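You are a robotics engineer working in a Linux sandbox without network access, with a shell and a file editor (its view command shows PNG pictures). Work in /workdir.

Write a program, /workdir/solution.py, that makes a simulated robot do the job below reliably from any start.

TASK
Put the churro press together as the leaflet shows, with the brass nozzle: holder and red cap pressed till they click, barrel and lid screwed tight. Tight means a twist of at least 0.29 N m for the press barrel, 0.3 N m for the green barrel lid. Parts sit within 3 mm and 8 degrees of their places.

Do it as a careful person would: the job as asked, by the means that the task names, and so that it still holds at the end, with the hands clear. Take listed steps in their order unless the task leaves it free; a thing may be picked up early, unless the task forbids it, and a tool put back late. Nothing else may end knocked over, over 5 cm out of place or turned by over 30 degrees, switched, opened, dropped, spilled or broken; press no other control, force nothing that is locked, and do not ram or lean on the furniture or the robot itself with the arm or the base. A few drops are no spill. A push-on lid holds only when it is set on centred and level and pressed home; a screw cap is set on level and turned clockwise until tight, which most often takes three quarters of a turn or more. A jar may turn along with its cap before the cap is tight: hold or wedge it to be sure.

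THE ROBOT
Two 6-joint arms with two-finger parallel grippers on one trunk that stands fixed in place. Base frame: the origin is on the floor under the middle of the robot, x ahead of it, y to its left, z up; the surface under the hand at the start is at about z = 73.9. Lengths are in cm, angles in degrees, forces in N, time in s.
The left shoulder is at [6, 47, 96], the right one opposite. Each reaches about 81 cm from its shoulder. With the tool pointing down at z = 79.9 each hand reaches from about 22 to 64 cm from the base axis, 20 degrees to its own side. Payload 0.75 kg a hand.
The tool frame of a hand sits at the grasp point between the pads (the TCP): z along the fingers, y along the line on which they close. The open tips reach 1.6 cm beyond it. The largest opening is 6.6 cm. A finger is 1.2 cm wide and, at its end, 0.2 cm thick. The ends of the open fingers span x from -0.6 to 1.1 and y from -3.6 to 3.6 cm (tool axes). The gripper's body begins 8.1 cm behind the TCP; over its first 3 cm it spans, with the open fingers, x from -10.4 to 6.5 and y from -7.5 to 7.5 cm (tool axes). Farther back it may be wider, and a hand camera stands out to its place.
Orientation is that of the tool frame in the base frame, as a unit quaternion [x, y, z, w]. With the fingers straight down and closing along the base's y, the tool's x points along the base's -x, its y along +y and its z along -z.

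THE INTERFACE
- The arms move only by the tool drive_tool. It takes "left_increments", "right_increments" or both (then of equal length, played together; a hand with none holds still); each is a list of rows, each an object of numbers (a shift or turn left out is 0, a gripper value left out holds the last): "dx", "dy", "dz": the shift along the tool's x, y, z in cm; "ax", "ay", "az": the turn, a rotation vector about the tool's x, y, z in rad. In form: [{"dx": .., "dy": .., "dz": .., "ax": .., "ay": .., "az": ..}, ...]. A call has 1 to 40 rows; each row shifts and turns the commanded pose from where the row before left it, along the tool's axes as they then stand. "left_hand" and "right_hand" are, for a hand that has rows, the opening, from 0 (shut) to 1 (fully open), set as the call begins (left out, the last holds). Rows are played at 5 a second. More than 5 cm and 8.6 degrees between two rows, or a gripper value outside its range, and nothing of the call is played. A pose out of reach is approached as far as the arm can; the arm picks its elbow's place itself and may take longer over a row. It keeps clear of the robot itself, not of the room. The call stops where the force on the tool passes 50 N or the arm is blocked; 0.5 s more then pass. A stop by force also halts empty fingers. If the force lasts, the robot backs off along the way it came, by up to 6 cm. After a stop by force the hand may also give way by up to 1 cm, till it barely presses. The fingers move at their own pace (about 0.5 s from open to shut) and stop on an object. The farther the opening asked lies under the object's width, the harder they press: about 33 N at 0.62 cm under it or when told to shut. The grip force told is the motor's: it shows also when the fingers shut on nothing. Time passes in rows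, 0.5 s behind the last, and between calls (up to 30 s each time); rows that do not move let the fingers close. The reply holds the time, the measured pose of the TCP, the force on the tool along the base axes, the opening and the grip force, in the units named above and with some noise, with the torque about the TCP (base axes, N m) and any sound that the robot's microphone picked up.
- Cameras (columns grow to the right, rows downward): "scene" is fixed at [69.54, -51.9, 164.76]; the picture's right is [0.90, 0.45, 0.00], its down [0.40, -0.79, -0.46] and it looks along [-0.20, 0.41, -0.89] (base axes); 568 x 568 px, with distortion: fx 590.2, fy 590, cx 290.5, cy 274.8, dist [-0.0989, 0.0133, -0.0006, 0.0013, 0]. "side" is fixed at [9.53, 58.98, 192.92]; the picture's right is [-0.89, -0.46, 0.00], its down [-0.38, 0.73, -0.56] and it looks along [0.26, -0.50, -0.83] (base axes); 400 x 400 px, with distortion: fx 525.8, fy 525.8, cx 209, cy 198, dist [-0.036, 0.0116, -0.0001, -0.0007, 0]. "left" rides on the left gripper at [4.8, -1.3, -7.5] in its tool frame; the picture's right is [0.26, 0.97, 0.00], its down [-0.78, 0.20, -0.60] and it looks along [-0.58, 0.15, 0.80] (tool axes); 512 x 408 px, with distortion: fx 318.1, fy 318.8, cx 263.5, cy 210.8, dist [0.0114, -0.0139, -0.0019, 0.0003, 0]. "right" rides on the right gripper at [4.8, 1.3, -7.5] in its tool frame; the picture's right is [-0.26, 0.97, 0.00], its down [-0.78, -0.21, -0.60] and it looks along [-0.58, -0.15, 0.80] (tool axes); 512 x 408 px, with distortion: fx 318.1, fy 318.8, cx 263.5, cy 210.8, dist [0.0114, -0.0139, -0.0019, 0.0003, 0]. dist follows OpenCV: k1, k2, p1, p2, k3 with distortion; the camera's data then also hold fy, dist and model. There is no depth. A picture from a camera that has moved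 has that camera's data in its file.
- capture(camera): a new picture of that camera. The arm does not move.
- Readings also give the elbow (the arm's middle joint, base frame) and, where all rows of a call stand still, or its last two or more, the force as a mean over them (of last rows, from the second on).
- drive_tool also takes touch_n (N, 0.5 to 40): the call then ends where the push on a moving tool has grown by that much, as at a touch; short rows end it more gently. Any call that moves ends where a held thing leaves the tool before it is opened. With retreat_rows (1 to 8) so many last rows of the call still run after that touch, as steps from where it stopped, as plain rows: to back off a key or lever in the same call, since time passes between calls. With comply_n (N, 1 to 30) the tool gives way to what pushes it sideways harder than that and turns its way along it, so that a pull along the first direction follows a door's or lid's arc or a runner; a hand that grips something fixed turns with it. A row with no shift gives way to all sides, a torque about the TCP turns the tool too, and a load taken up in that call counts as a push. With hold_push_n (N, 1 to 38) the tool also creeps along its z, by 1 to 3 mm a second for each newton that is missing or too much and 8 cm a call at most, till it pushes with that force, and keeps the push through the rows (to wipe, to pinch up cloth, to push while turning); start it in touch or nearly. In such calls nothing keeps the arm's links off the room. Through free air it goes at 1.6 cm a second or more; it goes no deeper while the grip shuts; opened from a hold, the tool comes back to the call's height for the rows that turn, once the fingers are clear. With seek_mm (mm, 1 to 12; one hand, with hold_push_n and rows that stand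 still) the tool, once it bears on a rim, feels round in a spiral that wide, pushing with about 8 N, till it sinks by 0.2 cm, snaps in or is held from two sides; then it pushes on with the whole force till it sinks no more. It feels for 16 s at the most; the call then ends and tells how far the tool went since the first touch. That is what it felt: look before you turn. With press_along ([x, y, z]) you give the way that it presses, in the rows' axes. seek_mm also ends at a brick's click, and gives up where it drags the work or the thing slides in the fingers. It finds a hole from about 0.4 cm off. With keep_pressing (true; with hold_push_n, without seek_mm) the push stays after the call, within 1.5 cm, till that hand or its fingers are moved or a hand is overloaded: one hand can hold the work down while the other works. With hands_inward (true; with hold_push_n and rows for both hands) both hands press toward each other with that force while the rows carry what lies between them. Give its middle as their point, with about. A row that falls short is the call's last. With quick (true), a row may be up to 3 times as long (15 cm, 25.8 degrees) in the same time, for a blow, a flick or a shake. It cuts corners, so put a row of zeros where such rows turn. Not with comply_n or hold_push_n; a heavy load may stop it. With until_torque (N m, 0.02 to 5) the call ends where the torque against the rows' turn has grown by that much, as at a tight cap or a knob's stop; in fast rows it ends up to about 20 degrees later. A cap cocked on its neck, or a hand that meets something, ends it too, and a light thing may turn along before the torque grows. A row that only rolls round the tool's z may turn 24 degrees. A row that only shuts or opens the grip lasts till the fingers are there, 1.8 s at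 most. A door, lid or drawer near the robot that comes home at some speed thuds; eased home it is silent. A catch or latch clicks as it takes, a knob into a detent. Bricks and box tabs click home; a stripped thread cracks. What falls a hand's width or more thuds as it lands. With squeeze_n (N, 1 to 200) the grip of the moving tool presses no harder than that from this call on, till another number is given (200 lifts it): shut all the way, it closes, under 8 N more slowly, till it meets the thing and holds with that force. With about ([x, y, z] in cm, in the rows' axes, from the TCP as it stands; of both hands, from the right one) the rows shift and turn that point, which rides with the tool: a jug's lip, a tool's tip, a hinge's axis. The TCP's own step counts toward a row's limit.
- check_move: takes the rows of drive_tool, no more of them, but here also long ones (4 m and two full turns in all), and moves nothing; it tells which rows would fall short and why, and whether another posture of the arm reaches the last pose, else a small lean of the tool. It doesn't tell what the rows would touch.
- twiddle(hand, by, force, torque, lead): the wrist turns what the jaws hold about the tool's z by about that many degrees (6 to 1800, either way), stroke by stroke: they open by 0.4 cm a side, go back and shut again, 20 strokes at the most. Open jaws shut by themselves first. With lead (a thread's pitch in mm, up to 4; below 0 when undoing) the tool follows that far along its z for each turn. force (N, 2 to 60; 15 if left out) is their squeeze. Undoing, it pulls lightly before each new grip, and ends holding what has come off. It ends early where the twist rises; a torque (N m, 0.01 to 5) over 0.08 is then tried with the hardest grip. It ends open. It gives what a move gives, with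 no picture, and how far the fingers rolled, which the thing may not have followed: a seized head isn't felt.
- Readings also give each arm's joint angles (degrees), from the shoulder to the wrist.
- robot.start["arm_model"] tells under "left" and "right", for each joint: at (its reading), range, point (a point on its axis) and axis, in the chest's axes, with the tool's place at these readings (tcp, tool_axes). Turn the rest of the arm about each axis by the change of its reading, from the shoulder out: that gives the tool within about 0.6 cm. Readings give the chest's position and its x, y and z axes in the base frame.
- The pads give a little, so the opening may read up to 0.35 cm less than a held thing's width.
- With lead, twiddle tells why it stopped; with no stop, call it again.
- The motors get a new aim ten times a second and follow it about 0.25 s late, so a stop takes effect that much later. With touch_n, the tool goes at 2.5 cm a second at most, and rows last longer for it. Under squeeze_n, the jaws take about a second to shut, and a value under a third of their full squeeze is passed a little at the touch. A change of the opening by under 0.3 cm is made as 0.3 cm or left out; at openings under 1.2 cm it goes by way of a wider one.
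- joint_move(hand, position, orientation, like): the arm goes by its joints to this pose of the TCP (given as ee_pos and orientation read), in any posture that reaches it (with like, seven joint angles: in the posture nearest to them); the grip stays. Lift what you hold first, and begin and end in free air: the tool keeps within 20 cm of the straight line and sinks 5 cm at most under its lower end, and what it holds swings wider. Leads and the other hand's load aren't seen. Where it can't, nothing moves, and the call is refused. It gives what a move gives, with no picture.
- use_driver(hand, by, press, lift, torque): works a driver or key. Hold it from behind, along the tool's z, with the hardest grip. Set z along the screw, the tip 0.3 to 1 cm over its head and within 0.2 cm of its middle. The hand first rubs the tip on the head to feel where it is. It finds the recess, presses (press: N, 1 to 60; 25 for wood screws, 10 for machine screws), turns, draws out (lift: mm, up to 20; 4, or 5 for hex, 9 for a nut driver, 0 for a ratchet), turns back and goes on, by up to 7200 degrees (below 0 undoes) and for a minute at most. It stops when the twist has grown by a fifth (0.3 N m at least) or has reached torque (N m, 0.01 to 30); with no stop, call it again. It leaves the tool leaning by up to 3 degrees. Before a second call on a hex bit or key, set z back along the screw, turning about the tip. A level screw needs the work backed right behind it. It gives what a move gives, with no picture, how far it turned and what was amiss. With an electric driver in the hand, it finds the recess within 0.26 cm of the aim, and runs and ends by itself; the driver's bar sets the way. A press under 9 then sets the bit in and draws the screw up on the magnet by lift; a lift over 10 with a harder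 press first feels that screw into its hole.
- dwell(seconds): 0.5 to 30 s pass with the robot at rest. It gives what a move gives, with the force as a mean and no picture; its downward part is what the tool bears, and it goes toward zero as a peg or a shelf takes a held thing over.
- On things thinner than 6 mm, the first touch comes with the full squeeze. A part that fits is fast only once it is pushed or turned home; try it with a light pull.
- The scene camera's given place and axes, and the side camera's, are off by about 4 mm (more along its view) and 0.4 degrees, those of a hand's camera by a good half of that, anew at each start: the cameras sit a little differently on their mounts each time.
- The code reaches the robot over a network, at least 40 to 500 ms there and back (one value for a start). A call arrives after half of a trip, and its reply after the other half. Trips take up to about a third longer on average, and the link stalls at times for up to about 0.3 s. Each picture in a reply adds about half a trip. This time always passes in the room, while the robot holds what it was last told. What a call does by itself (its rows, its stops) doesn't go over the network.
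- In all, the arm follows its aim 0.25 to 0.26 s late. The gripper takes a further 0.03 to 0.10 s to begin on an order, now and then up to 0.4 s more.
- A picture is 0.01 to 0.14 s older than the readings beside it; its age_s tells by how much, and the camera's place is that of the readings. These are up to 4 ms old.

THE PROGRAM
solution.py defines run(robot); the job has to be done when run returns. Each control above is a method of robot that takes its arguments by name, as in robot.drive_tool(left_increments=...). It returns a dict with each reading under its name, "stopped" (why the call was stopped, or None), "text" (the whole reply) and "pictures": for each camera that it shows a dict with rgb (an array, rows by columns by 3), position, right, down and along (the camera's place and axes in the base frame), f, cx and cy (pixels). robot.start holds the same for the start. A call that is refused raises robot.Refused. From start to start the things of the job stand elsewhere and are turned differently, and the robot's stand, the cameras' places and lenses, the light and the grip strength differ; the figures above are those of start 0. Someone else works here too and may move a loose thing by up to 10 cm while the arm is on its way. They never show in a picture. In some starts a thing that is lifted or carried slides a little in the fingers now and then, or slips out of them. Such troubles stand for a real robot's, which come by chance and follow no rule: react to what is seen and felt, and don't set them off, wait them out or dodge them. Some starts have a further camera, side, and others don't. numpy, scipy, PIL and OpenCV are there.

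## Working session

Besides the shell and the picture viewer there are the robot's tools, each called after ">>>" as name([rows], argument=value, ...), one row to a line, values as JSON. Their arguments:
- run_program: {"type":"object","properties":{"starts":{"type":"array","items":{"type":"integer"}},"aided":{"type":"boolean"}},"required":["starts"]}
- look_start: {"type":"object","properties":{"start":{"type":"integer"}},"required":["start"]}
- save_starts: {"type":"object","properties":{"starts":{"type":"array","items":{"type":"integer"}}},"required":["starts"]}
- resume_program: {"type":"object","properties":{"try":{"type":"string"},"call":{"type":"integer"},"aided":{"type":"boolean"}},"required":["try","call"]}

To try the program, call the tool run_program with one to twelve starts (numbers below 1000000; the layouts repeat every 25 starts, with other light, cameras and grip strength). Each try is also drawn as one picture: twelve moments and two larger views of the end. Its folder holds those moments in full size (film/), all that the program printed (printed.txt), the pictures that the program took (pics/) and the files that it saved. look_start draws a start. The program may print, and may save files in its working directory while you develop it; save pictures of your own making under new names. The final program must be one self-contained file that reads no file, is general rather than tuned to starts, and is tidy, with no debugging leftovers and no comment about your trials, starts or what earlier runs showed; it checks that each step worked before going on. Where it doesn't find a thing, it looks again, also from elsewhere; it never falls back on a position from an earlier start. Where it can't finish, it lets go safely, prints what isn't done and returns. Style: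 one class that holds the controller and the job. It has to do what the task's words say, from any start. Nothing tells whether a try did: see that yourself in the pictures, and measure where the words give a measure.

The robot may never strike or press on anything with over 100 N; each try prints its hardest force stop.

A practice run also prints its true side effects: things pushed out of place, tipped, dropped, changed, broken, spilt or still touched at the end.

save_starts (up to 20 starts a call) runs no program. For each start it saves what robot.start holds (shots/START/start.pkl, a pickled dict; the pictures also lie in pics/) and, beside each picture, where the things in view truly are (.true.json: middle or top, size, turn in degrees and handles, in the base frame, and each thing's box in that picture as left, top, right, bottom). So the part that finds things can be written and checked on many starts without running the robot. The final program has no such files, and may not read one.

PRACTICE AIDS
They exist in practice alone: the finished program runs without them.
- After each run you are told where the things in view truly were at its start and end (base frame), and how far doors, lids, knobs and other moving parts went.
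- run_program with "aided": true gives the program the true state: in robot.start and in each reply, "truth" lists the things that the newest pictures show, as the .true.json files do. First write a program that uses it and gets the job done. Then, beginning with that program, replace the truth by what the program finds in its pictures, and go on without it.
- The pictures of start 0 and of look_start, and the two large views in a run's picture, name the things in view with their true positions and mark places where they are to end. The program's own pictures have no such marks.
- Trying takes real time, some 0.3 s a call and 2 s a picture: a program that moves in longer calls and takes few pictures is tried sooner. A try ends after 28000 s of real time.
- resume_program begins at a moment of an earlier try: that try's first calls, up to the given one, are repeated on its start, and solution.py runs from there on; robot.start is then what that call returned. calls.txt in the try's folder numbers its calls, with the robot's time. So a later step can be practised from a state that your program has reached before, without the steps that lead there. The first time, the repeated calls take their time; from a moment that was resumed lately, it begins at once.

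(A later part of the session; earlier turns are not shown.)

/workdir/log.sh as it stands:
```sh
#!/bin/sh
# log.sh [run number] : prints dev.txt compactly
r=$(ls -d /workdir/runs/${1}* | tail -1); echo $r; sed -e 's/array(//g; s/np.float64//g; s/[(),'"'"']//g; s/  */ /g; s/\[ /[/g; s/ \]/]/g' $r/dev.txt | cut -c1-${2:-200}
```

>>> run_program(starts=[55], aided=true)

```text
start 55: the program ran to its end; ended at 8 s after 20 calls; force stops 0; side effects: none; picture: runs/041_start55/film.png
truly, at the start (base frame, cm): green press stand middle [55.0, -1.7, 78.7], turned -87.0 degrees; drip pan middle [50.9, 30.0, 76.4], turned -91.0 degrees; brass star nozzle middle [40.5, 13.1, 77.3], turned -24.0 degrees; red seal ring middle [42.4, 25.0, 75.4], turned -91.0 degrees; plunger middle [61.5, -24.4, 81.8], turned -84.0 degrees; wooden palm disc middle [64.0, -32.5, 75.8], turned 164.0 degrees; nozzle holder middle [50.5, -18.4, 76.7], turned 34.0 degrees; press barrel middle [60.6, -15.5, 80.7], turned -84.0 degrees; green barrel lid middle [53.5, -37.0, 76.0], turned 88.0 degrees; red end cap middle [42.6, -25.5, 75.2], turned -167.0 degrees; plain steel nozzle middle [46.1, 16.7, 77.5], turned -91.0 degrees; nozzle tray middle [49.2, 23.2, 76.7], turned -91.0 degrees; plunger tray middle [56.1, -25.5, 75.0], turned -84.0 degrees
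truly, at the end (base frame, cm): green press stand middle [55.0, -1.7, 78.7], turned -87.0 degrees; drip pan middle [50.9, 30.0, 76.4], turned -91.0 degrees; brass star nozzle middle [40.5, 13.1, 77.3], turned -24.0 degrees; red seal ring middle [42.4, 25.0, 75.4], turned -91.0 degrees; plunger middle [61.5, -24.4, 81.8], turned -84.0 degrees; wooden palm disc middle [64.0, -32.5, 75.8], turned 164.0 degrees; nozzle holder middle [50.5, -18.4, 76.7], turned 34.0 degrees; press barrel middle [60.6, -15.5, 80.7], turned -84.0 degrees; green barrel lid middle [53.5, -37.0, 76.0], turned 88.0 degrees; red end cap middle [42.6, -25.5, 75.2], turned -167.0 degrees; plain steel nozzle middle [46.1, 16.7, 77.5], turned -91.0 degrees; nozzle tray middle [49.2, 23.2, 76.7], turned -91.0 degrees; plunger tray middle [56.1, -25.5, 75.0], turned -84.0 degrees
```

```bash
cd /workdir && ./log.sh 041 250
```

```text
/workdir/runs/041_start55
[0 0s] left start [35.04 3.25 97.72] [-56.4 37.7 49.3 -0.1 94.5 -56.1]
[1 2s] [35.01 3.27 97.62] [-0.01 -1.32 -0.75 0.02 0.28 -0.04] None
[2 2s] [35.03 3.25 97.6] [0.02 -1.33 -0.56 -0.07 0.27 -0.02] None
[2 2s] 30 every row is in reach
[2 2s] 22 every row is in reach
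[2 2s] 18 every row is in reach
[2 2s] 15 every row is in reach
[2 2s] 11.2 every row is in reach
[2 2s] 0.3 left hand would fall short: row 1 row 1: the arm is stretched; short by 1.1 cm and 2.0 degrees; no clear posture reaches the last pose from here; it does with the tool turned by [-11.0 -10.0 1.0] degrees about the base axes
[2 2s] 1 left hand would fall short: row 1 row 1: the arm is stretched; short by 2.7 cm and 4.0 degrees; no clear posture reaches the last pose from here; it does with the tool turned by [-29.0 -1.0 -6.0] degrees about the base axes
[2 2s] 3 left hand would fall short: row 1 row 1: the arm is stretched; short by 6.3 cm and 9.0 degrees; no clear posture reaches the last pose from here; it does with the tool turned by [-29.0 -1.0 -6.0] degrees about the base axes
[2 2s] right start [35.23 -22.54 107.48] [39.9 5. 81.1 0. 94.9 39.6]
[3 5s] [35.23 -22.55 107.47] [0.03 -0.86 -0.42 -0.07 -0.02 -0.05] None
[4 6s] [35.23 -22.55 107.47] [0.03 -0.86 -0.42 -0.07 0.08 -0.05] None
[4 6s] 30 every row is in reach
[4 6s] 22 every row is in reach
[4 6s] 18 every row is in reach
[4 6s] 15 every row is in reach
[4 6s] 11.2 every row is in reach
[4 6s] 0.3 right hand would fall short: row 1 row 1: the arm is stretched; short by 0.6 cm and 0.0 degrees; no clear posture reaches the last pose from here; it does with the tool turned by [11.0 -11.0 0.0] degrees about the base axes
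[4 6s] 1 right hand would fall short: row 1 row 1: the arm is stretched; short by 1.8 cm and 1.0 degrees; no clear posture reaches the last pose from here; it does with the tool turned by [29.0 -1.0 7.0] degrees about the base axes
[4 6s] 3 right hand would fall short: row 1 row 1: the arm is stretched; short by 5.4 cm and 3.0 degrees; no clear posture reaches the last pose from here; it does with the tool turned by [21.0 -21.0 1.0] degrees about the base axes
```

```bash
cd /workdir && wc -l src/*.py && cat mk.sh && cat src/00_head.py src/10_geom.py
```

```text
   47 src/00_head.py
   72 src/10_geom.py
   85 src/12_shapes.py
   63 src/14_parts.py
  228 src/20_arm.py
  152 src/30_calib.py
  128 src/40_fit.py
  158 src/45_find.py
  194 src/50_plan.py
  403 src/60_job.py
 1530 total
#!/bin/sh
cd /workdir; cat src/[0-8]*.py dev/devtail.py "$@" > solution.py; python3 -m py_compile solution.py
"""Puts the churro press together. Lengths are in cm, angles in radians, poses are 4x4 matrices."""
import contextlib
import itertools
from collections import namedtuple
from types import SimpleNamespace

import cv2
import numpy as np
from scipy.spatial.transform import Rotation

DEG = np.pi / 180
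X, Y, Z = np.eye(3)
HANDS = ("left", "right")
OTHER = {"left": "right", "right": "left"}
SIDE = {"left": 1, "right": -1}

# The arm: link lengths, joint ranges, and the band of friction within which a joint doesn't follow its motor.
UPPER_ARM, FOREARM, WRIST_TO_TCP, FULL_OPENING = np.array([5.955, 0, 30]), 30.0, 19.975, 6.6
JOINT_LOW = np.array([-170, -100, 17, -165, -100, -168]) * DEG
JOINT_HIGH = np.array([170, 66, 170, 165, 121, 168]) * DEG
FRICTION_BAND = np.array([0.3, 0.7, 0.4, 0.13, 0.14, 0.35]) * DEG
DROOP = np.array([0, 0.145, 0.1, 0.8, 0.9, 0]) * DEG  # for each N m of the arm's weight
STIFFNESS = np.array([100, 250, 250, 50, 50, 50])  # N m for each radian

# Spread of what is calibrated for each arm: joint offsets, the camera's shift and turn on its mount,
# the shoulder's shift and lean, and the sag of three links for each N m.
ERROR_SPREAD = np.r_[[2.5 * DEG] * 6, [0.25] * 3, [0.3 * DEG] * 3, [0.06] * 3, [0.1 * DEG] * 2, [0.1 * DEG] * 3]

TIGHT, FIRM = 0.3, 0.7  # N m: the twist that the task asks for, and the twist at which screwing ends.
TRAY_FLOOR = 0.6
TRIES = 4
SITE = np.array([29.5, -2.5])  # Both hands reach this place from straight above, up to the press's height.

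# The leaflet's steps. A part is centred on another, so high over the table. So far above its seat it first meets the
# press, and so far above it it is let go. It is gripped where it has this width, with the fingertips at this level.
Step = namedtuple("Step", "on height entry rest width tips")
STEPS = dict(
    pan=Step("stand", 1.62, 0.75, 0, 2.1, 0.9),
    holder=Step("stand", 6.87, 1.83, 0.9, 4.8, 2.0),
    nozzle=Step("holder", 6.42, 3.85, 0, 3.6, 4.0),
    seal=Step("holder", 10.25, 0.87, 0.45, 0.45, 0.47),
    barrel=Step("holder", 9.0, 2.15, 0.68, 4.9, 8.5),
    plunger=Step("barrel", 11.12, 9.4, 0.1, 1.2, 9.6),
    lid=Step("barrel", 19.28, 5.55, 0.62, 5.75, 0.25),
    disc=Step("plunger", 22.25, 2.6, 0.15, 5.5, 0.25),
    cap=Step("plunger", 23.95, 0.9, 0.25, 2.15, 0.25))
PRESSED, SCREWED = ("holder", "cap"), ("barrel", "lid")


def unit(v):
    v = np.asarray(v, float)
    return v / np.maximum(np.linalg.norm(v, axis=-1, keepdims=True), 1e-12)


def rotation(vector):
    return cv2.Rodrigues(np.asarray(vector, float))[0]


def rotation_vector(matrix):
    return Rotation.from_matrix(matrix).as_rotvec()


def turn_onto(a, b):
    """The least rotation that takes the unit vector a to b."""
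    axis = np.cross(a, b)
    return rotation(unit(axis if np.linalg.norm(axis) > 1e-9 else np.cross(a, [0.6, 0.8, 0.01])) * angle_between(a, b))


def angle_between(a, b):
    return np.arctan2(np.linalg.norm(np.cross(a, b)), np.dot(a, b))


def wrap(angle):
    return (angle + np.pi) % (2 * np.pi) - np.pi


def heading(angle):
    return np.array([np.cos(angle), np.sin(angle), 0])


def frame(position=(0, 0, 0), axes=np.eye(3)):
    pose = np.eye(4)
    pose[:3, :3], pose[:3, 3] = axes, position
    return pose


def inverse(pose):
    return frame(-pose[:3, :3].T @ pose[:3, 3], pose[:3, :3].T)


def carry(pose, points):
    return np.asarray(points, float) @ pose[:3, :3].T + pose[:3, 3]


def shifted(pose, shift):
    return frame(pose[:3, 3] + shift, pose[:3, :3])


def backed(pose, distance):
    """A tool's pose, drawn back along its fingers."""
    return shifted(pose, -distance * pose[:3, 2])


def spun(pose, angle):
    return pose @ frame(axes=rotation(Z * angle))


def yaw_of(pose):
    return np.arctan2(pose[1, 0] - pose[0, 1], pose[0, 0] + pose[1, 1])


def tool_axes(yaw, lean=0.0, toward=None):
    """Fingers down, the camera looking toward yaw; then the fingers lean toward the given heading."""
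    toward = yaw if toward is None else toward
    return rotation(np.cross(heading(toward), Z) * lean) @ rotation(Z * yaw) @ np.diag([-1.0, 1, -1])


class Setback(Exception):
    """A step didn't go as planned."""
```

```bash
cd /workdir && cat src/20_arm.py
```

```text
class ChurroPress:
    """The controller of both arms, the sight, and the job."""

    def __init__(self, robot):
        self.robot, self.state = robot, robot.start
        self.shoulder = {h: np.array(robot.start["arm_model"][h]["point"][1]) + 96 * Z for h in HANDS}
        self.error = {h: np.zeros(len(ERROR_SPREAD)) for h in HANDS}
        self.aim = {h: frame(self.reading(h)[:3, 3] + 0.8 * Z, turn_onto(self.reading(h)[:3, 2], -Z) @ self.reading(h)[:3, :3])
                    for h in HANDS}
        self.bias, self.band = {h: np.zeros(6) for h in HANDS}, {h: FRICTION_BAND for h in HANDS}
        self.table, self.cloud, self.views, self.matches = 74.0, None, [], []
        self.parts, self.things, self.held = press_parts(), {}, {h: None for h in HANDS}
        self.done, self.doubted, self.clicks = [], [], 0

    # ------------------------------------------------------------------ kinematics

    def links(self, hand, q):
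        """The tool's pose, and each joint's axis and a point on it."""
        turn, point, axes, points = np.eye(3), self.shoulder[hand], [], []
        reaches = (0 * Z, UPPER_ARM, 0 * Z, FOREARM * Z, 0 * Z, WRIST_TO_TCP * Z)
        for angle, axis, reach in zip(q, (Z, Y, Y, Z, Y, Z), reaches):
            axes.append(turn @ axis)
            points.append(point)
            turn = turn @ rotation(axis * angle)
            point = point + turn @ reach
        return frame(point, turn), np.array(axes), np.array(points)

    def forward(self, hand, q):
        return self.links(hand, q)[0]

    def solve(self, hand, pose, near):
        """Joint angles for a pose, unwrapped to lie next to the given ones; an overstretched elbow is straight."""
        x, y, z = pose[:3, 3] - WRIST_TO_TCP * pose[:3, 2] - self.shoulder[hand]
        upper, crook = np.linalg.norm(UPPER_ARM), np.arctan2(UPPER_ARM[0], UPPER_ARM[2])
        bend = np.arccos(np.clip((x * x + y * y + z * z - upper ** 2 - FOREARM ** 2) / (2 * upper * FOREARM), -1, 1))
        waist = np.arctan2(y, x)
        pitch = np.arctan2(np.hypot(x, y), z) - np.arctan2(FOREARM * np.sin(bend), upper + FOREARM * np.cos(bend))
        rest = rotation(-Y * (pitch + bend)) @ rotation(-Z * waist) @ pose[:3, :3]
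        wrist = np.array([np.arctan2(rest[1, 2], rest[0, 2]), np.arccos(np.clip(rest[2, 2], -1, 1)),
                          np.arctan2(rest[2, 1], -rest[2, 0])])
        if abs(wrap(wrist[0] - near[3])) > np.pi / 2:
            wrist = wrist * [1, -1, 1] + [np.pi, 0, np.pi]
        return near + wrap(np.r_[waist, pitch - crook, bend + crook, wrist] - near)

    def joints(self, hand):
        mirror = -SIDE[hand]
        return np.array(self.state[hand + "_joint angles"])[[0, 1, 3, 4, 5, 6]] * DEG * [mirror, 1, 1, mirror, 1, mirror]

    def reading(self, hand):
        return frame(self.state[hand + "_ee_pos"], Rotation.from_quat(self.state[hand + "_orientation"]).as_matrix())

    def weight_torques(self, hand, q):
        """The torque, in N m, that the arm's own weight puts on each joint."""
        pose, axes, points = self.links(hand, q)
        places = np.array([0.3 * points[1] + 0.7 * points[2], (points[2] + points[4]) / 2, points[4] + 8 * pose[:3, 2]])
        masses = np.triu([[0.8, 0.9, 1.0]] * 4)[[3, 0, 1, 2, 2, 3]]
        levers = masses @ places - masses.sum(1)[:, None] * points
        return 0.098 * (levers[:, 0] * axes[:, 1] - levers[:, 1] * axes[:, 0])

    def correction(self, hand, q, error=None):
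        """The transform that takes the tool's pose as the motors tell it to its true pose."""
        error = self.error[hand] if error is None else error
        sag = error[[17, 17, 18, 19, 19, 19]] * self.weight_torques(hand, q)
        lean = rotation([error[15], error[16], 0])
        mount = frame(self.shoulder[hand] - lean @ self.shoulder[hand] + error[12:15], lean)
        return mount @ self.forward(hand, q + error[:6] + sag) @ inverse(self.forward(hand, q))

    def tool(self, hand):
        """The tool's true pose."""
        return self.correction(hand, self.joints(hand)) @ self.reading(hand)

    def motor_angles(self, hand, pose, near):
        """The joint readings at which the tool truly has this pose."""
        q = self.solve(hand, pose, near + self.error[hand][:6]) - self.error[hand][:6]
        return self.solve(hand, inverse(self.correction(hand, q)) @ pose, q)

    @staticmethod
    def joint_margin(q):
        """How far the joints are from their limits and from a straight wrist."""
        return min(np.min(q - JOINT_LOW), np.min(JOINT_HIGH - q), q[4] - 8 * DEG)

    def posture(self, hand, pose):
        """Joint angles for a pose, with the wrist bent the usual way."""
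        q = self.solve(hand, pose, np.zeros(6))
        q = q if q[4] > 0 else wrap(q * [1, 1, 1, 1, -1, 1] + [0, 0, 0, np.pi, 0, np.pi])
        return q - self.error[hand][:6]

    def reaches(self, hand, pose, margin=0.0):
        return self.joint_margin(self.posture(hand, pose)) > margin

    # ------------------------------------------------------------------ motion

    def call(self, name, **arguments):
        try:
            reply = getattr(self.robot, name)(**arguments)
        except self.robot.Refused as refusal:
            raise Setback(f"the robot refused a call: {refusal}") from None
        if "left_ee_pos" in reply:
            self.state = reply
        self.clicks += sum("snap" in line or "click" in line for line in reply["text"].splitlines() if line.startswith("heard"))
        return reply

    def drive(self, hand, aims, **options):
        """Plays one row for each commanded pose, in calls of 40 rows. A stop is a setback."""
        for first in range(0, len(aims), 40):
            poses = [self.aim[hand], *aims[first:first + 40]]
            steps = [inverse(a) @ b for a, b in zip(poses, poses[1:])]
            rows = [dict(zip(("dx", "dy", "dz", "ax", "ay", "az"), np.r_[s[:3, 3], rotation_vector(s[:3, :3])].round(6).tolist()))
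                    for s in steps]
            stopped = self.call("drive_tool", **{hand + "_increments": rows}, **options)["stopped"]
            self.aim[hand] = self.reading(hand) if stopped else poses[-1]
            if stopped:
                raise Setback(f"the {hand} arm {stopped}")

    def line(self, hand, goal, speed, start=None):
        """Joint angles along a straight way to the goal, rolling the way round that the wrist allows."""
        start, near = (self.tool(hand), self.joints(hand)) if start is None else (start, self.posture(hand, start))
        lean = rotation_vector(turn_onto(start[:3, 2], goal[:3, 2]))
        roll = rotation_vector((rotation(lean) @ start[:3, :3]).T @ goal[:3, :3])[2]
        shift = goal[:3, 3] - start[:3, 3]
        for spin in (roll, roll - np.copysign(2 * np.pi, roll)):
            count = max(np.linalg.norm(shift) / (0.2 * speed), np.hypot(np.linalg.norm(lean), spin) / (7 * DEG), 1)
            path = [near]
            for s in np.linspace(0, 1, int(np.ceil(count)) + 1)[1:]:
                axes = rotation(lean * s) @ start[:3, :3] @ rotation(Z * spin * s)
                path.append(self.motor_angles(hand, frame(start[:3, 3] + shift * s, axes), path[-1]))
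            if min(self.joint_margin(q) for q in path[1:]) > min(-2.5 * DEG, self.joint_margin(near) - DEG):
                return path[1:]
        raise Setback(f"the {hand} arm can't reach {goal[:3, 3].round(1)}")

    def holding_lead(self, hand, q, force):
        """How far each motor has to lead its joint to bear the arm and to make the tool exert a force."""
        tool, axes, points = self.links(hand, q)
        torques = 0.01 * np.cross(axes, tool[:3, 3] - points) @ force
        return self.bias[hand] - DROOP * self.weight_torques(hand, q) + torques / STIFFNESS

    def lead(self, hand):
        """The joint angles, and how far the motors lead them."""
        q = self.solve(hand, self.reading(hand), self.joints(hand))
        return q, self.solve(hand, self.aim[hand], q) - q

    def follow(self, hand, path, free=True, force=(0, 0, 0)):
        """Follows joint angles, each motor leading its joint by as much as weight and friction hold it back.

        A move through free air also teaches how much that is."""
        (begin, lead), band = self.lead(hand), self.band[hand]
        way, mark, aims = np.zeros(6), begin, []
        for q in path:
            moved, bias = np.abs(q - mark) > np.array([0.04, 0.04, 0.06, 0.12, 0.1, 0.25]) * DEG, self.holding_lead(hand, q, force)
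            way, mark = np.where(moved, np.sign(q - mark), way), np.where(moved, q, mark)
            lead = np.where(way == 0, np.clip(lead, bias - 0.7 * band, bias + 0.7 * band), bias + way * band)
            if not aims and len(path) > 1:
                aims.append(self.forward(hand, begin + lead))
            aims.append(self.forward(hand, q + lead))
        self.drive(hand, self.in_rows(self.aim[hand], aims))
        if free:
            surprise = (self.lead(hand)[1] - lead) * np.abs(way)
            self.bias[hand] += 0.4 * surprise
            self.band[hand] = np.clip(band + 0.12 * way * surprise, 0.4 * FRICTION_BAND, 2 * FRICTION_BAND)

    def strive(self, hand, pose, force=(0, 0, 0)):
        """Aims the motors at a pose, and as much farther as makes the tool exert about this force there."""
        q = self.motor_angles(hand, pose, self.joints(hand))
        self.drive(hand, self.in_rows(self.aim[hand], [self.forward(hand, q + self.holding_lead(hand, q, force))]))

    @staticmethod
    def in_rows(start, aims):
        """The same poses, with more between them where a step would be too long for one row."""
        poses = []
        for aim in aims:
            shift, turn = aim[:3, 3] - start[:3, 3], rotation_vector(start[:3, :3].T @ aim[:3, :3])
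            count = int(max(np.linalg.norm(shift) / 4.9, np.linalg.norm(turn) / (8.5 * DEG))) + 1
            poses += [frame(start[:3, 3] + shift * s, start[:3, :3] @ rotation(turn * s))
                      for s in np.arange(1, count + 1) / count]
            start = aim
        return poses

    def move(self, hand, *goals, speed=20.0, free=True):
        """Goes through the poses in straight lines and eases into the last."""
        path, start = [], None
        for goal in goals:
            path += self.line(hand, goal, speed, start)
            start = goal
        if speed > 4 and len(path) > 1:
            path[-1:] = [path[-1] + (path[-2] - path[-1]) * rest for rest in (0.35, 0.08, 0)]
        self.follow(hand, path, free)

    def miss(self, hand, goal, point=(0, 0, 0)):
        """Where a point in the tool's frame should be, less where it is."""
        return carry(goal, point) - carry(self.tool(hand), point)

    def settle(self, hand, goal, within=0.07, point=(0, 0, 0), along=Z, tries=7):
        """Corrects the pose till the point is in place: closely across the given direction, loosely along it."""
        for _ in range(tries):
            miss = self.miss(hand, goal, point)
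            turn = np.linalg.norm(rotation_vector(self.tool(hand)[:3, :3].T @ goal[:3, :3]))
            if np.linalg.norm(miss - 0.6 * along * (miss @ along)) < within and turn < max(0.6, 8 * within) * DEG:
                break
            self.move(hand, goal, speed=1.5)

    def advance(self, hand, goal, step=1.2):
        """Goes to the goal in short steps, and halts where something holds the tool up. Tells how far it fell short."""
        way = self.miss(hand, goal)
        for rest in np.linspace(1, 0, int(np.linalg.norm(way) / step) + 2)[1:]:
            stop = shifted(goal, -rest * way)
            self.move(hand, stop, speed=2, free=False)
            if 0.4 < self.miss(hand, stop) @ unit(way) < 0.9:
                self.move(hand, shifted(stop, 0.4 * unit(way)), speed=2, free=False)
            if self.miss(hand, stop) @ unit(way) > 0.5:
                break
        return self.miss(hand, goal) @ unit(way)

    def grip(self, hand, opening, squeeze=200, wait=3):
        """Sets the opening, in cm, and tells the opening that is reached."""
        self.drive(hand, [self.aim[hand]] * wait, squeeze_n=squeeze,
                   **{hand + "_hand": float(np.clip(opening / FULL_OPENING, 0, 1))})
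        return self.opening(hand)

    def opening(self, hand):
        return self.state[hand + "_gripper_width"]

    def park(self, hand):
        """Takes a hand out of the way, to where its camera watches the stand."""
        rest = frame([27, 36 * SIDE[hand], self.table + 30], tool_axes(-65 * DEG * SIDE[hand]))
        if np.linalg.norm(self.miss(hand, rest)) > 3:
            self.travel(hand, rest)
```

```bash
cd /workdir && cat src/50_plan.py
```

```text
    # ------------------------------------------------------------------ planning

    def gaps(self, points, skip=()):
        """How far points lie from the table and the things on it."""
        flat = points.reshape(-1, 3)
        gaps = flat[:, 2] - self.table
        for name, pose in self.things.items():
            part = self.parts[name]
            near = np.flatnonzero(np.linalg.norm(flat - carry(pose, part.middle), axis=1) < part.size + 8)
            if len(near) and name not in skip:
                gaps[near] = np.minimum(gaps[near], distance_to(part.solids, carry(inverse(pose), flat[near])))
        return gaps.reshape(points.shape[:-1])

    def clearance(self, hand, poses, opening, load=None, skip=()):
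        """The gaps round the hand, and round what it holds, with one row for each of its poses."""
        balls = hand_balls(hand, opening)
        if load:
            points = carry(load.pose, few(self.parts[load.name].edges[:, :3], 120))
            balls = np.vstack([balls, np.c_[points, np.zeros(len(points))]])
        return self.gaps(np.array([carry(pose, balls[:, :3]) for pose in poses]), skip) - balls[:, 3]

    def leeway(self, hand, pose):
        """How far a pose keeps the arm from its limits, a straight elbow and a straight wrist."""
        q = self.posture(hand, pose)
        return min(self.joint_margin(q), (q[2] - JOINT_LOW[2]) / 4, q[4] - 16 * DEG)

    def strain(self, hand, poses, opening):
        """How awkward a row of poses is for an arm. It is over 50 where one touches something, infinite if out of reach."""
        leeway = min(self.leeway(hand, pose) for pose in poses)
        if leeway < 2 * DEG:
            return np.inf
        q, gaps = np.array([self.posture(hand, pose) for pose in poses]), self.clearance(hand, poses, opening)
        if np.ptp(q, axis=0).max() > 70 * DEG:
            return np.inf
        balls = hand_balls(hand, opening)
        room = np.minimum(0.15 + 0.7 * (1.6 - balls[:, 2]), 1) + balls[:, 3] / 2
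        crowding = (np.maximum(1 - gaps / room, 0) ** 2).max(0).sum()
        return 3 * DEG / leeway + 0.08 * (q[:, [3, 5]] ** 2).sum(1).mean() + crowding + 50 * (gaps.min() < 0)

    def within_reach(self, hand, pose, least=0):
        """The pose, drawn toward the shoulder as far as is needed to reach it; None if that doesn't help."""
        inward = unit((self.shoulder[hand] - pose[:3, 3]) * [1, 1, 0])
        nearer = (shifted(pose, inward * gone) for gone in range(least, 25))
        return next((pose for pose in nearer if self.leeway(hand, pose) > 2 * DEG), None)

    def sweep(self, hand, stops, pitch):
        """Joint angles that lead from the arm's posture through the given ones, each about a pitch from the last."""
        path = [self.joints(hand)]
        for q in stops:
            poses = [self.forward(hand, path[-1] + (q - path[-1]) * s) for s in np.linspace(0, 1, 5)]
            steps = [inverse(a) @ b for a, b in zip(poses, poses[1:])]
            length = sum(max(np.linalg.norm(s[:3, 3]), 30 * np.linalg.norm(rotation_vector(s[:3, :3]))) for s in steps)
            shares = np.linspace(0, 1, int(length / pitch) + 2)[1:]
            path += list(path[-1] + np.outer(shares - 0.11 * np.sin(2 * np.pi * shares), q - path[-1]))
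        return path[1:]

    def travel(self, hand, goal):
        """Goes to a pose by the lowest way that keeps the hand and its load clear of things."""
        start, ways = self.tool(hand), []
        for height, inward in [(-10, 0), *itertools.product((14, 20, 26, 32, 38, 44), (0, 10))]:
            vias = [self.within_reach(hand, shifted(pose, Z * max(self.table + height - pose[2, 3], 0)), inward)
                    for pose in (start, goal) if inward or self.table + height > pose[2, 3]]
            stops = [self.motor_angles(hand, pose, self.posture(hand, pose)) for pose in [*vias, goal] if pose is not None]
            if self.joint_margin(stops[-1]) < -2 * DEG:
                raise Setback(f"the {hand} arm can't reach {goal[:3, 3].round(1)}")
            poses = np.array([start] + [self.correction(hand, q) @ self.forward(hand, q) for q in self.sweep(hand, stops, 1.5)])
            gaps = self.clearance(hand, poses, self.opening(hand), self.held[hand]).min(1)
            near_ends = [gaps[end] - 0.2 + 0.15 * np.linalg.norm(poses[:, :3, 3] - poses[end, :3, 3], axis=1) for end in (0, -1)]
            ways.append(((gaps - np.minimum(np.minimum(*near_ends), 3)).min(), gaps.min() - min(gaps[0], 0.3), stops))
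            if ways[-1][0] >= 0:
                break
        _, gap, stops = max(ways, key=lambda way: way[0])
        if gap < -0.2:
            raise Setback(f"the {hand} arm has no clear way to {goal[:3, 3].round(1)}")
        self.follow(hand, self.sweep(hand, stops, 2.2 if self.held[hand] else 2.8))

    def seat(self, name):
        """Where a part belongs."""
        step, stand = STEPS[name], self.things["stand"]
        x, y, _ = carry(self.things[step.on], [-0.95 * (name == "pan"), 0, self.parts[step.on].height])
        return frame([x, y, stand[2, 3] + step.height], stand[:3, :3])

    def reseat(self):
        """What has been fitted goes where the stand goes."""
        for name in self.done if "stand" in self.things else ():
            self.things[name] = self.seat(name)

    def ways_in(self, name):
        """The rows of poses by which a part can come to its seat: the pan from the side, the others from above."""
        seat, over = self.seat(name), Z * STEPS[name].entry
        if name == "pan":
            return [[seat @ frame(over + [-0.5, side, 0.6]), seat @ frame(over + [-0.5, 0, 0.6]), seat] for side in (9.5, -9.5)]
        spins = np.arange(0, 360, 180 if name == "holder" else 15) * DEG
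        return [[shifted(spun(seat, spin), up) for up in (over + 1.2 * Z, STEPS[name].rest * Z)] for spin in spins]

    def best_way(self, hand, name, grasp, ways):
        """Of the ways that a part can go, the one that is easiest with this grasp: its strain and the part's poses."""
        opening = min(STEPS[name].width + 1, FULL_OPENING)
        return min(((self.strain(hand, [pose @ grasp for pose in way], opening), way) for way in ways), key=lambda pair: pair[0])

    def grasps(self, hand, name, higher):
        """The ways to grip a part as it rests: how unfavourable each is, and the tool's pose in the part's frame.

        The pan is taken by its handle, the seal by its wall, and the others across their axes."""
        pose, tips = self.things[name], STEPS[name].tips
        if pose[2, 2] > 0.7:
            for spin, lean in grid(np.arange(0, 360, 180 if name == "pan" else 15), (0, 10, 20, 30, 40, -10, -20, -30)) * DEG:
                axes = tool_axes(spin, lean)
                contact = [-6.6 * (name == "pan"), 0, tips + higher + 0.5 * np.cos(lean) + 0.5 * abs(np.sin(lean))]
                yield 1.5 * abs(lean), frame(contact - axes @ [0.3, -2.12 * SIDE[hand] * (name == "seal"), 1.1], axes)
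        else:
            across, levels = np.arctan2(pose[2, 1], pose[2, 0]), (4.5, 6.5, tips + 0.9) if tips > 5 else (tips + 0.35,)
            for roll, half, lean, level in grid((0, 12, 24, -12, -24), (0, 180), np.r_[30:150:10, -30:-150:-10], levels):
                axes = tool_axes(across + (half + roll) * DEG, lean * DEG)
                drawback = (abs(lean) + 2 * abs(roll)) * DEG + 0.1 * abs(level - self.parts[name].middle[2])
                yield drawback, frame(level * Z - axes @ [0.3, 0, 0.6 + 1.3 * higher], axes)

    def plan(self, name, ways, hands=HANDS):
        """The hand and the grasp with which a part is best taken and brought along one of the ways, or None.

        Where room is short, the fingers open less, or grip higher."""
        width, lift, best, least = STEPS[name].width, Z * (5 if name == "nozzle" else 2.5), None, 50
        options = [(penalty + drawback, hand, grasp, min(width + room, FULL_OPENING))
                   for penalty, (room, higher) in enumerate(((1.8, 0), (1.0, 0), (1.2, 0.42)))
                   for hand in hands for drawback, grasp in self.grasps(hand, name, higher)]
        for cost, hand, grasp, opening in sorted(options, key=lambda option: option[0]):
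            if cost + 0.3 > least:
                break
            tool = self.things[name] @ grasp
            cost += self.strain(hand, [backed(tool, 6.5), backed(tool, 2), tool, shifted(tool, lift)], opening)
            if cost < least:
                gap = min(self.clearance(hand, [tool], shut, skip=(name,)).min() for shut in (width, (width + opening) / 2))
                cost += self.best_way(hand, name, grasp, ways)[0] + 10 * max(0.15 - gap, 0) + 50 * (gap < 0)
            if cost < least:
                least, best = cost, SimpleNamespace(hand=hand, grasp=grasp, opening=opening, lift=lift, cost=cost)
        return best

    def ways_aside(self, name):
        """The rows of poses by which a part can be put down on the bare table, upright or as it lies, such that a hand
        can then fit it."""
        things, part, options = dict(self.things), self.parts[name], []
        poses = self.resting(name, 0)[::4] + (self.resting(name, part.lying)[::4] if part.lying else [])
        for place, pose in itertools.product(grid([29], [-24, 22], [self.table]), poses):
            pose = self.things[name] = shifted(pose, place)
            free = self.gaps(carry(pose, few(part.edges[:, :3], 60)) + 0.5 * Z, (name,)).min() > 0.4
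            onward = free and self.plan(name, self.ways_in(name), ["left" if place[1] > 0 else "right"])
            for spin in np.arange(0, 360, 360 if name == "pan" else 180 if name == "holder" else 12) * DEG if onward else ():
                options.append([shifted(spun(pose, spin), 3 * Z), spun(pose, spin)])
        self.things = things
        return options

    def tightness(self, poses, room):
        """For each pose of the stand, the square of what it lacks of so much room."""
        rim = few(self.parts["stand"].solids[0].edges[:, :3], 70) * [1, 1, 0] + 0.9 * Z
        gaps = self.gaps(np.array([carry(pose, rim) for pose in poses]), ("stand", *self.done))
        return np.maximum(room - gaps.min(1), 0) ** 2

    def stand_site(self):
        """The stand's pose at the site: square to the robot, and clear of the trays."""
        stand = self.things["stand"]
        square = rotation(Z * np.pi * round(yaw_of(stand) / np.pi))
        sites = grid(np.arange(28.4, 32, 0.3), np.arange(-4, 1, 0.5), [stand[2, 3]])
        costs = 20 * self.tightness([frame(site, square) for site in sites], 1.0) + np.linalg.norm(sites[:, :2] - SITE, axis=1)
        return frame(sites[costs.argmin()], square)

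    def stand_route(self):
        """The poses by which the stand goes to the site."""
        stand, site = self.things["stand"], self.stand_site()

        def route(via, pitch):
            corners = np.array([stand[:3, 3], via, site[:3, 3]])
            gone = np.cumsum(np.linalg.norm(np.diff(corners, axis=0, prepend=corners[:1]), axis=1))
            poses = [frame([np.interp(s, gone, column) for column in corners.T],
                           rotation(Z * (yaw_of(stand) + min(s / 12, 1) * yaw_of(site @ inverse(stand)))))
                     for s in np.linspace(0, gone[-1], int(gone[-1] / pitch) + 2)]
            return gone[-1] + 10 * pitch * self.tightness(poses, 1.5).sum(), poses

        vias = grid(np.arange(27, 45, 1.5), stand[1, 3] + np.arange(-4, 4.1), [stand[2, 3]])
        return route(min(vias, key=lambda via: route(via, 1.0)[0]), 0.35)[1]

    def stand_grasp(self, route, tired):
        """The hand, and its pose in the stand's frame, that can best draw the stand by its ring's wall."""
        plans = []
        choices = grid((-75, -65, -55, -45, 45, 55, 65, 75), (-90, 90), range(-50, 51, 5)) * DEG
        for hand, (bearing, spin, lean) in itertools.product(HANDS, choices):
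            axes = tool_axes(bearing + spin, lean)
            grasp = frame(3.1 * heading(bearing) + 7.8 * Z - axes @ [0.3, 0, 0.6], axes)
            cost = sum(self.strain(hand, [backed(route[end] @ grasp, back) for back in (6, 1.2)], 2.6) for end in (0, -1))
            if cost < 50 and min(self.leeway(hand, pose @ grasp) for pose in route[::3]) > 3 * DEG:
                plans.append((cost + abs(lean) + 2 * abs(bearing) + 50 * (hand == tired), hand, grasp))
        if not plans:
            raise Setback("no hand reaches the stand")
        return min(plans, key=lambda plan: plan[0])[1:]
```

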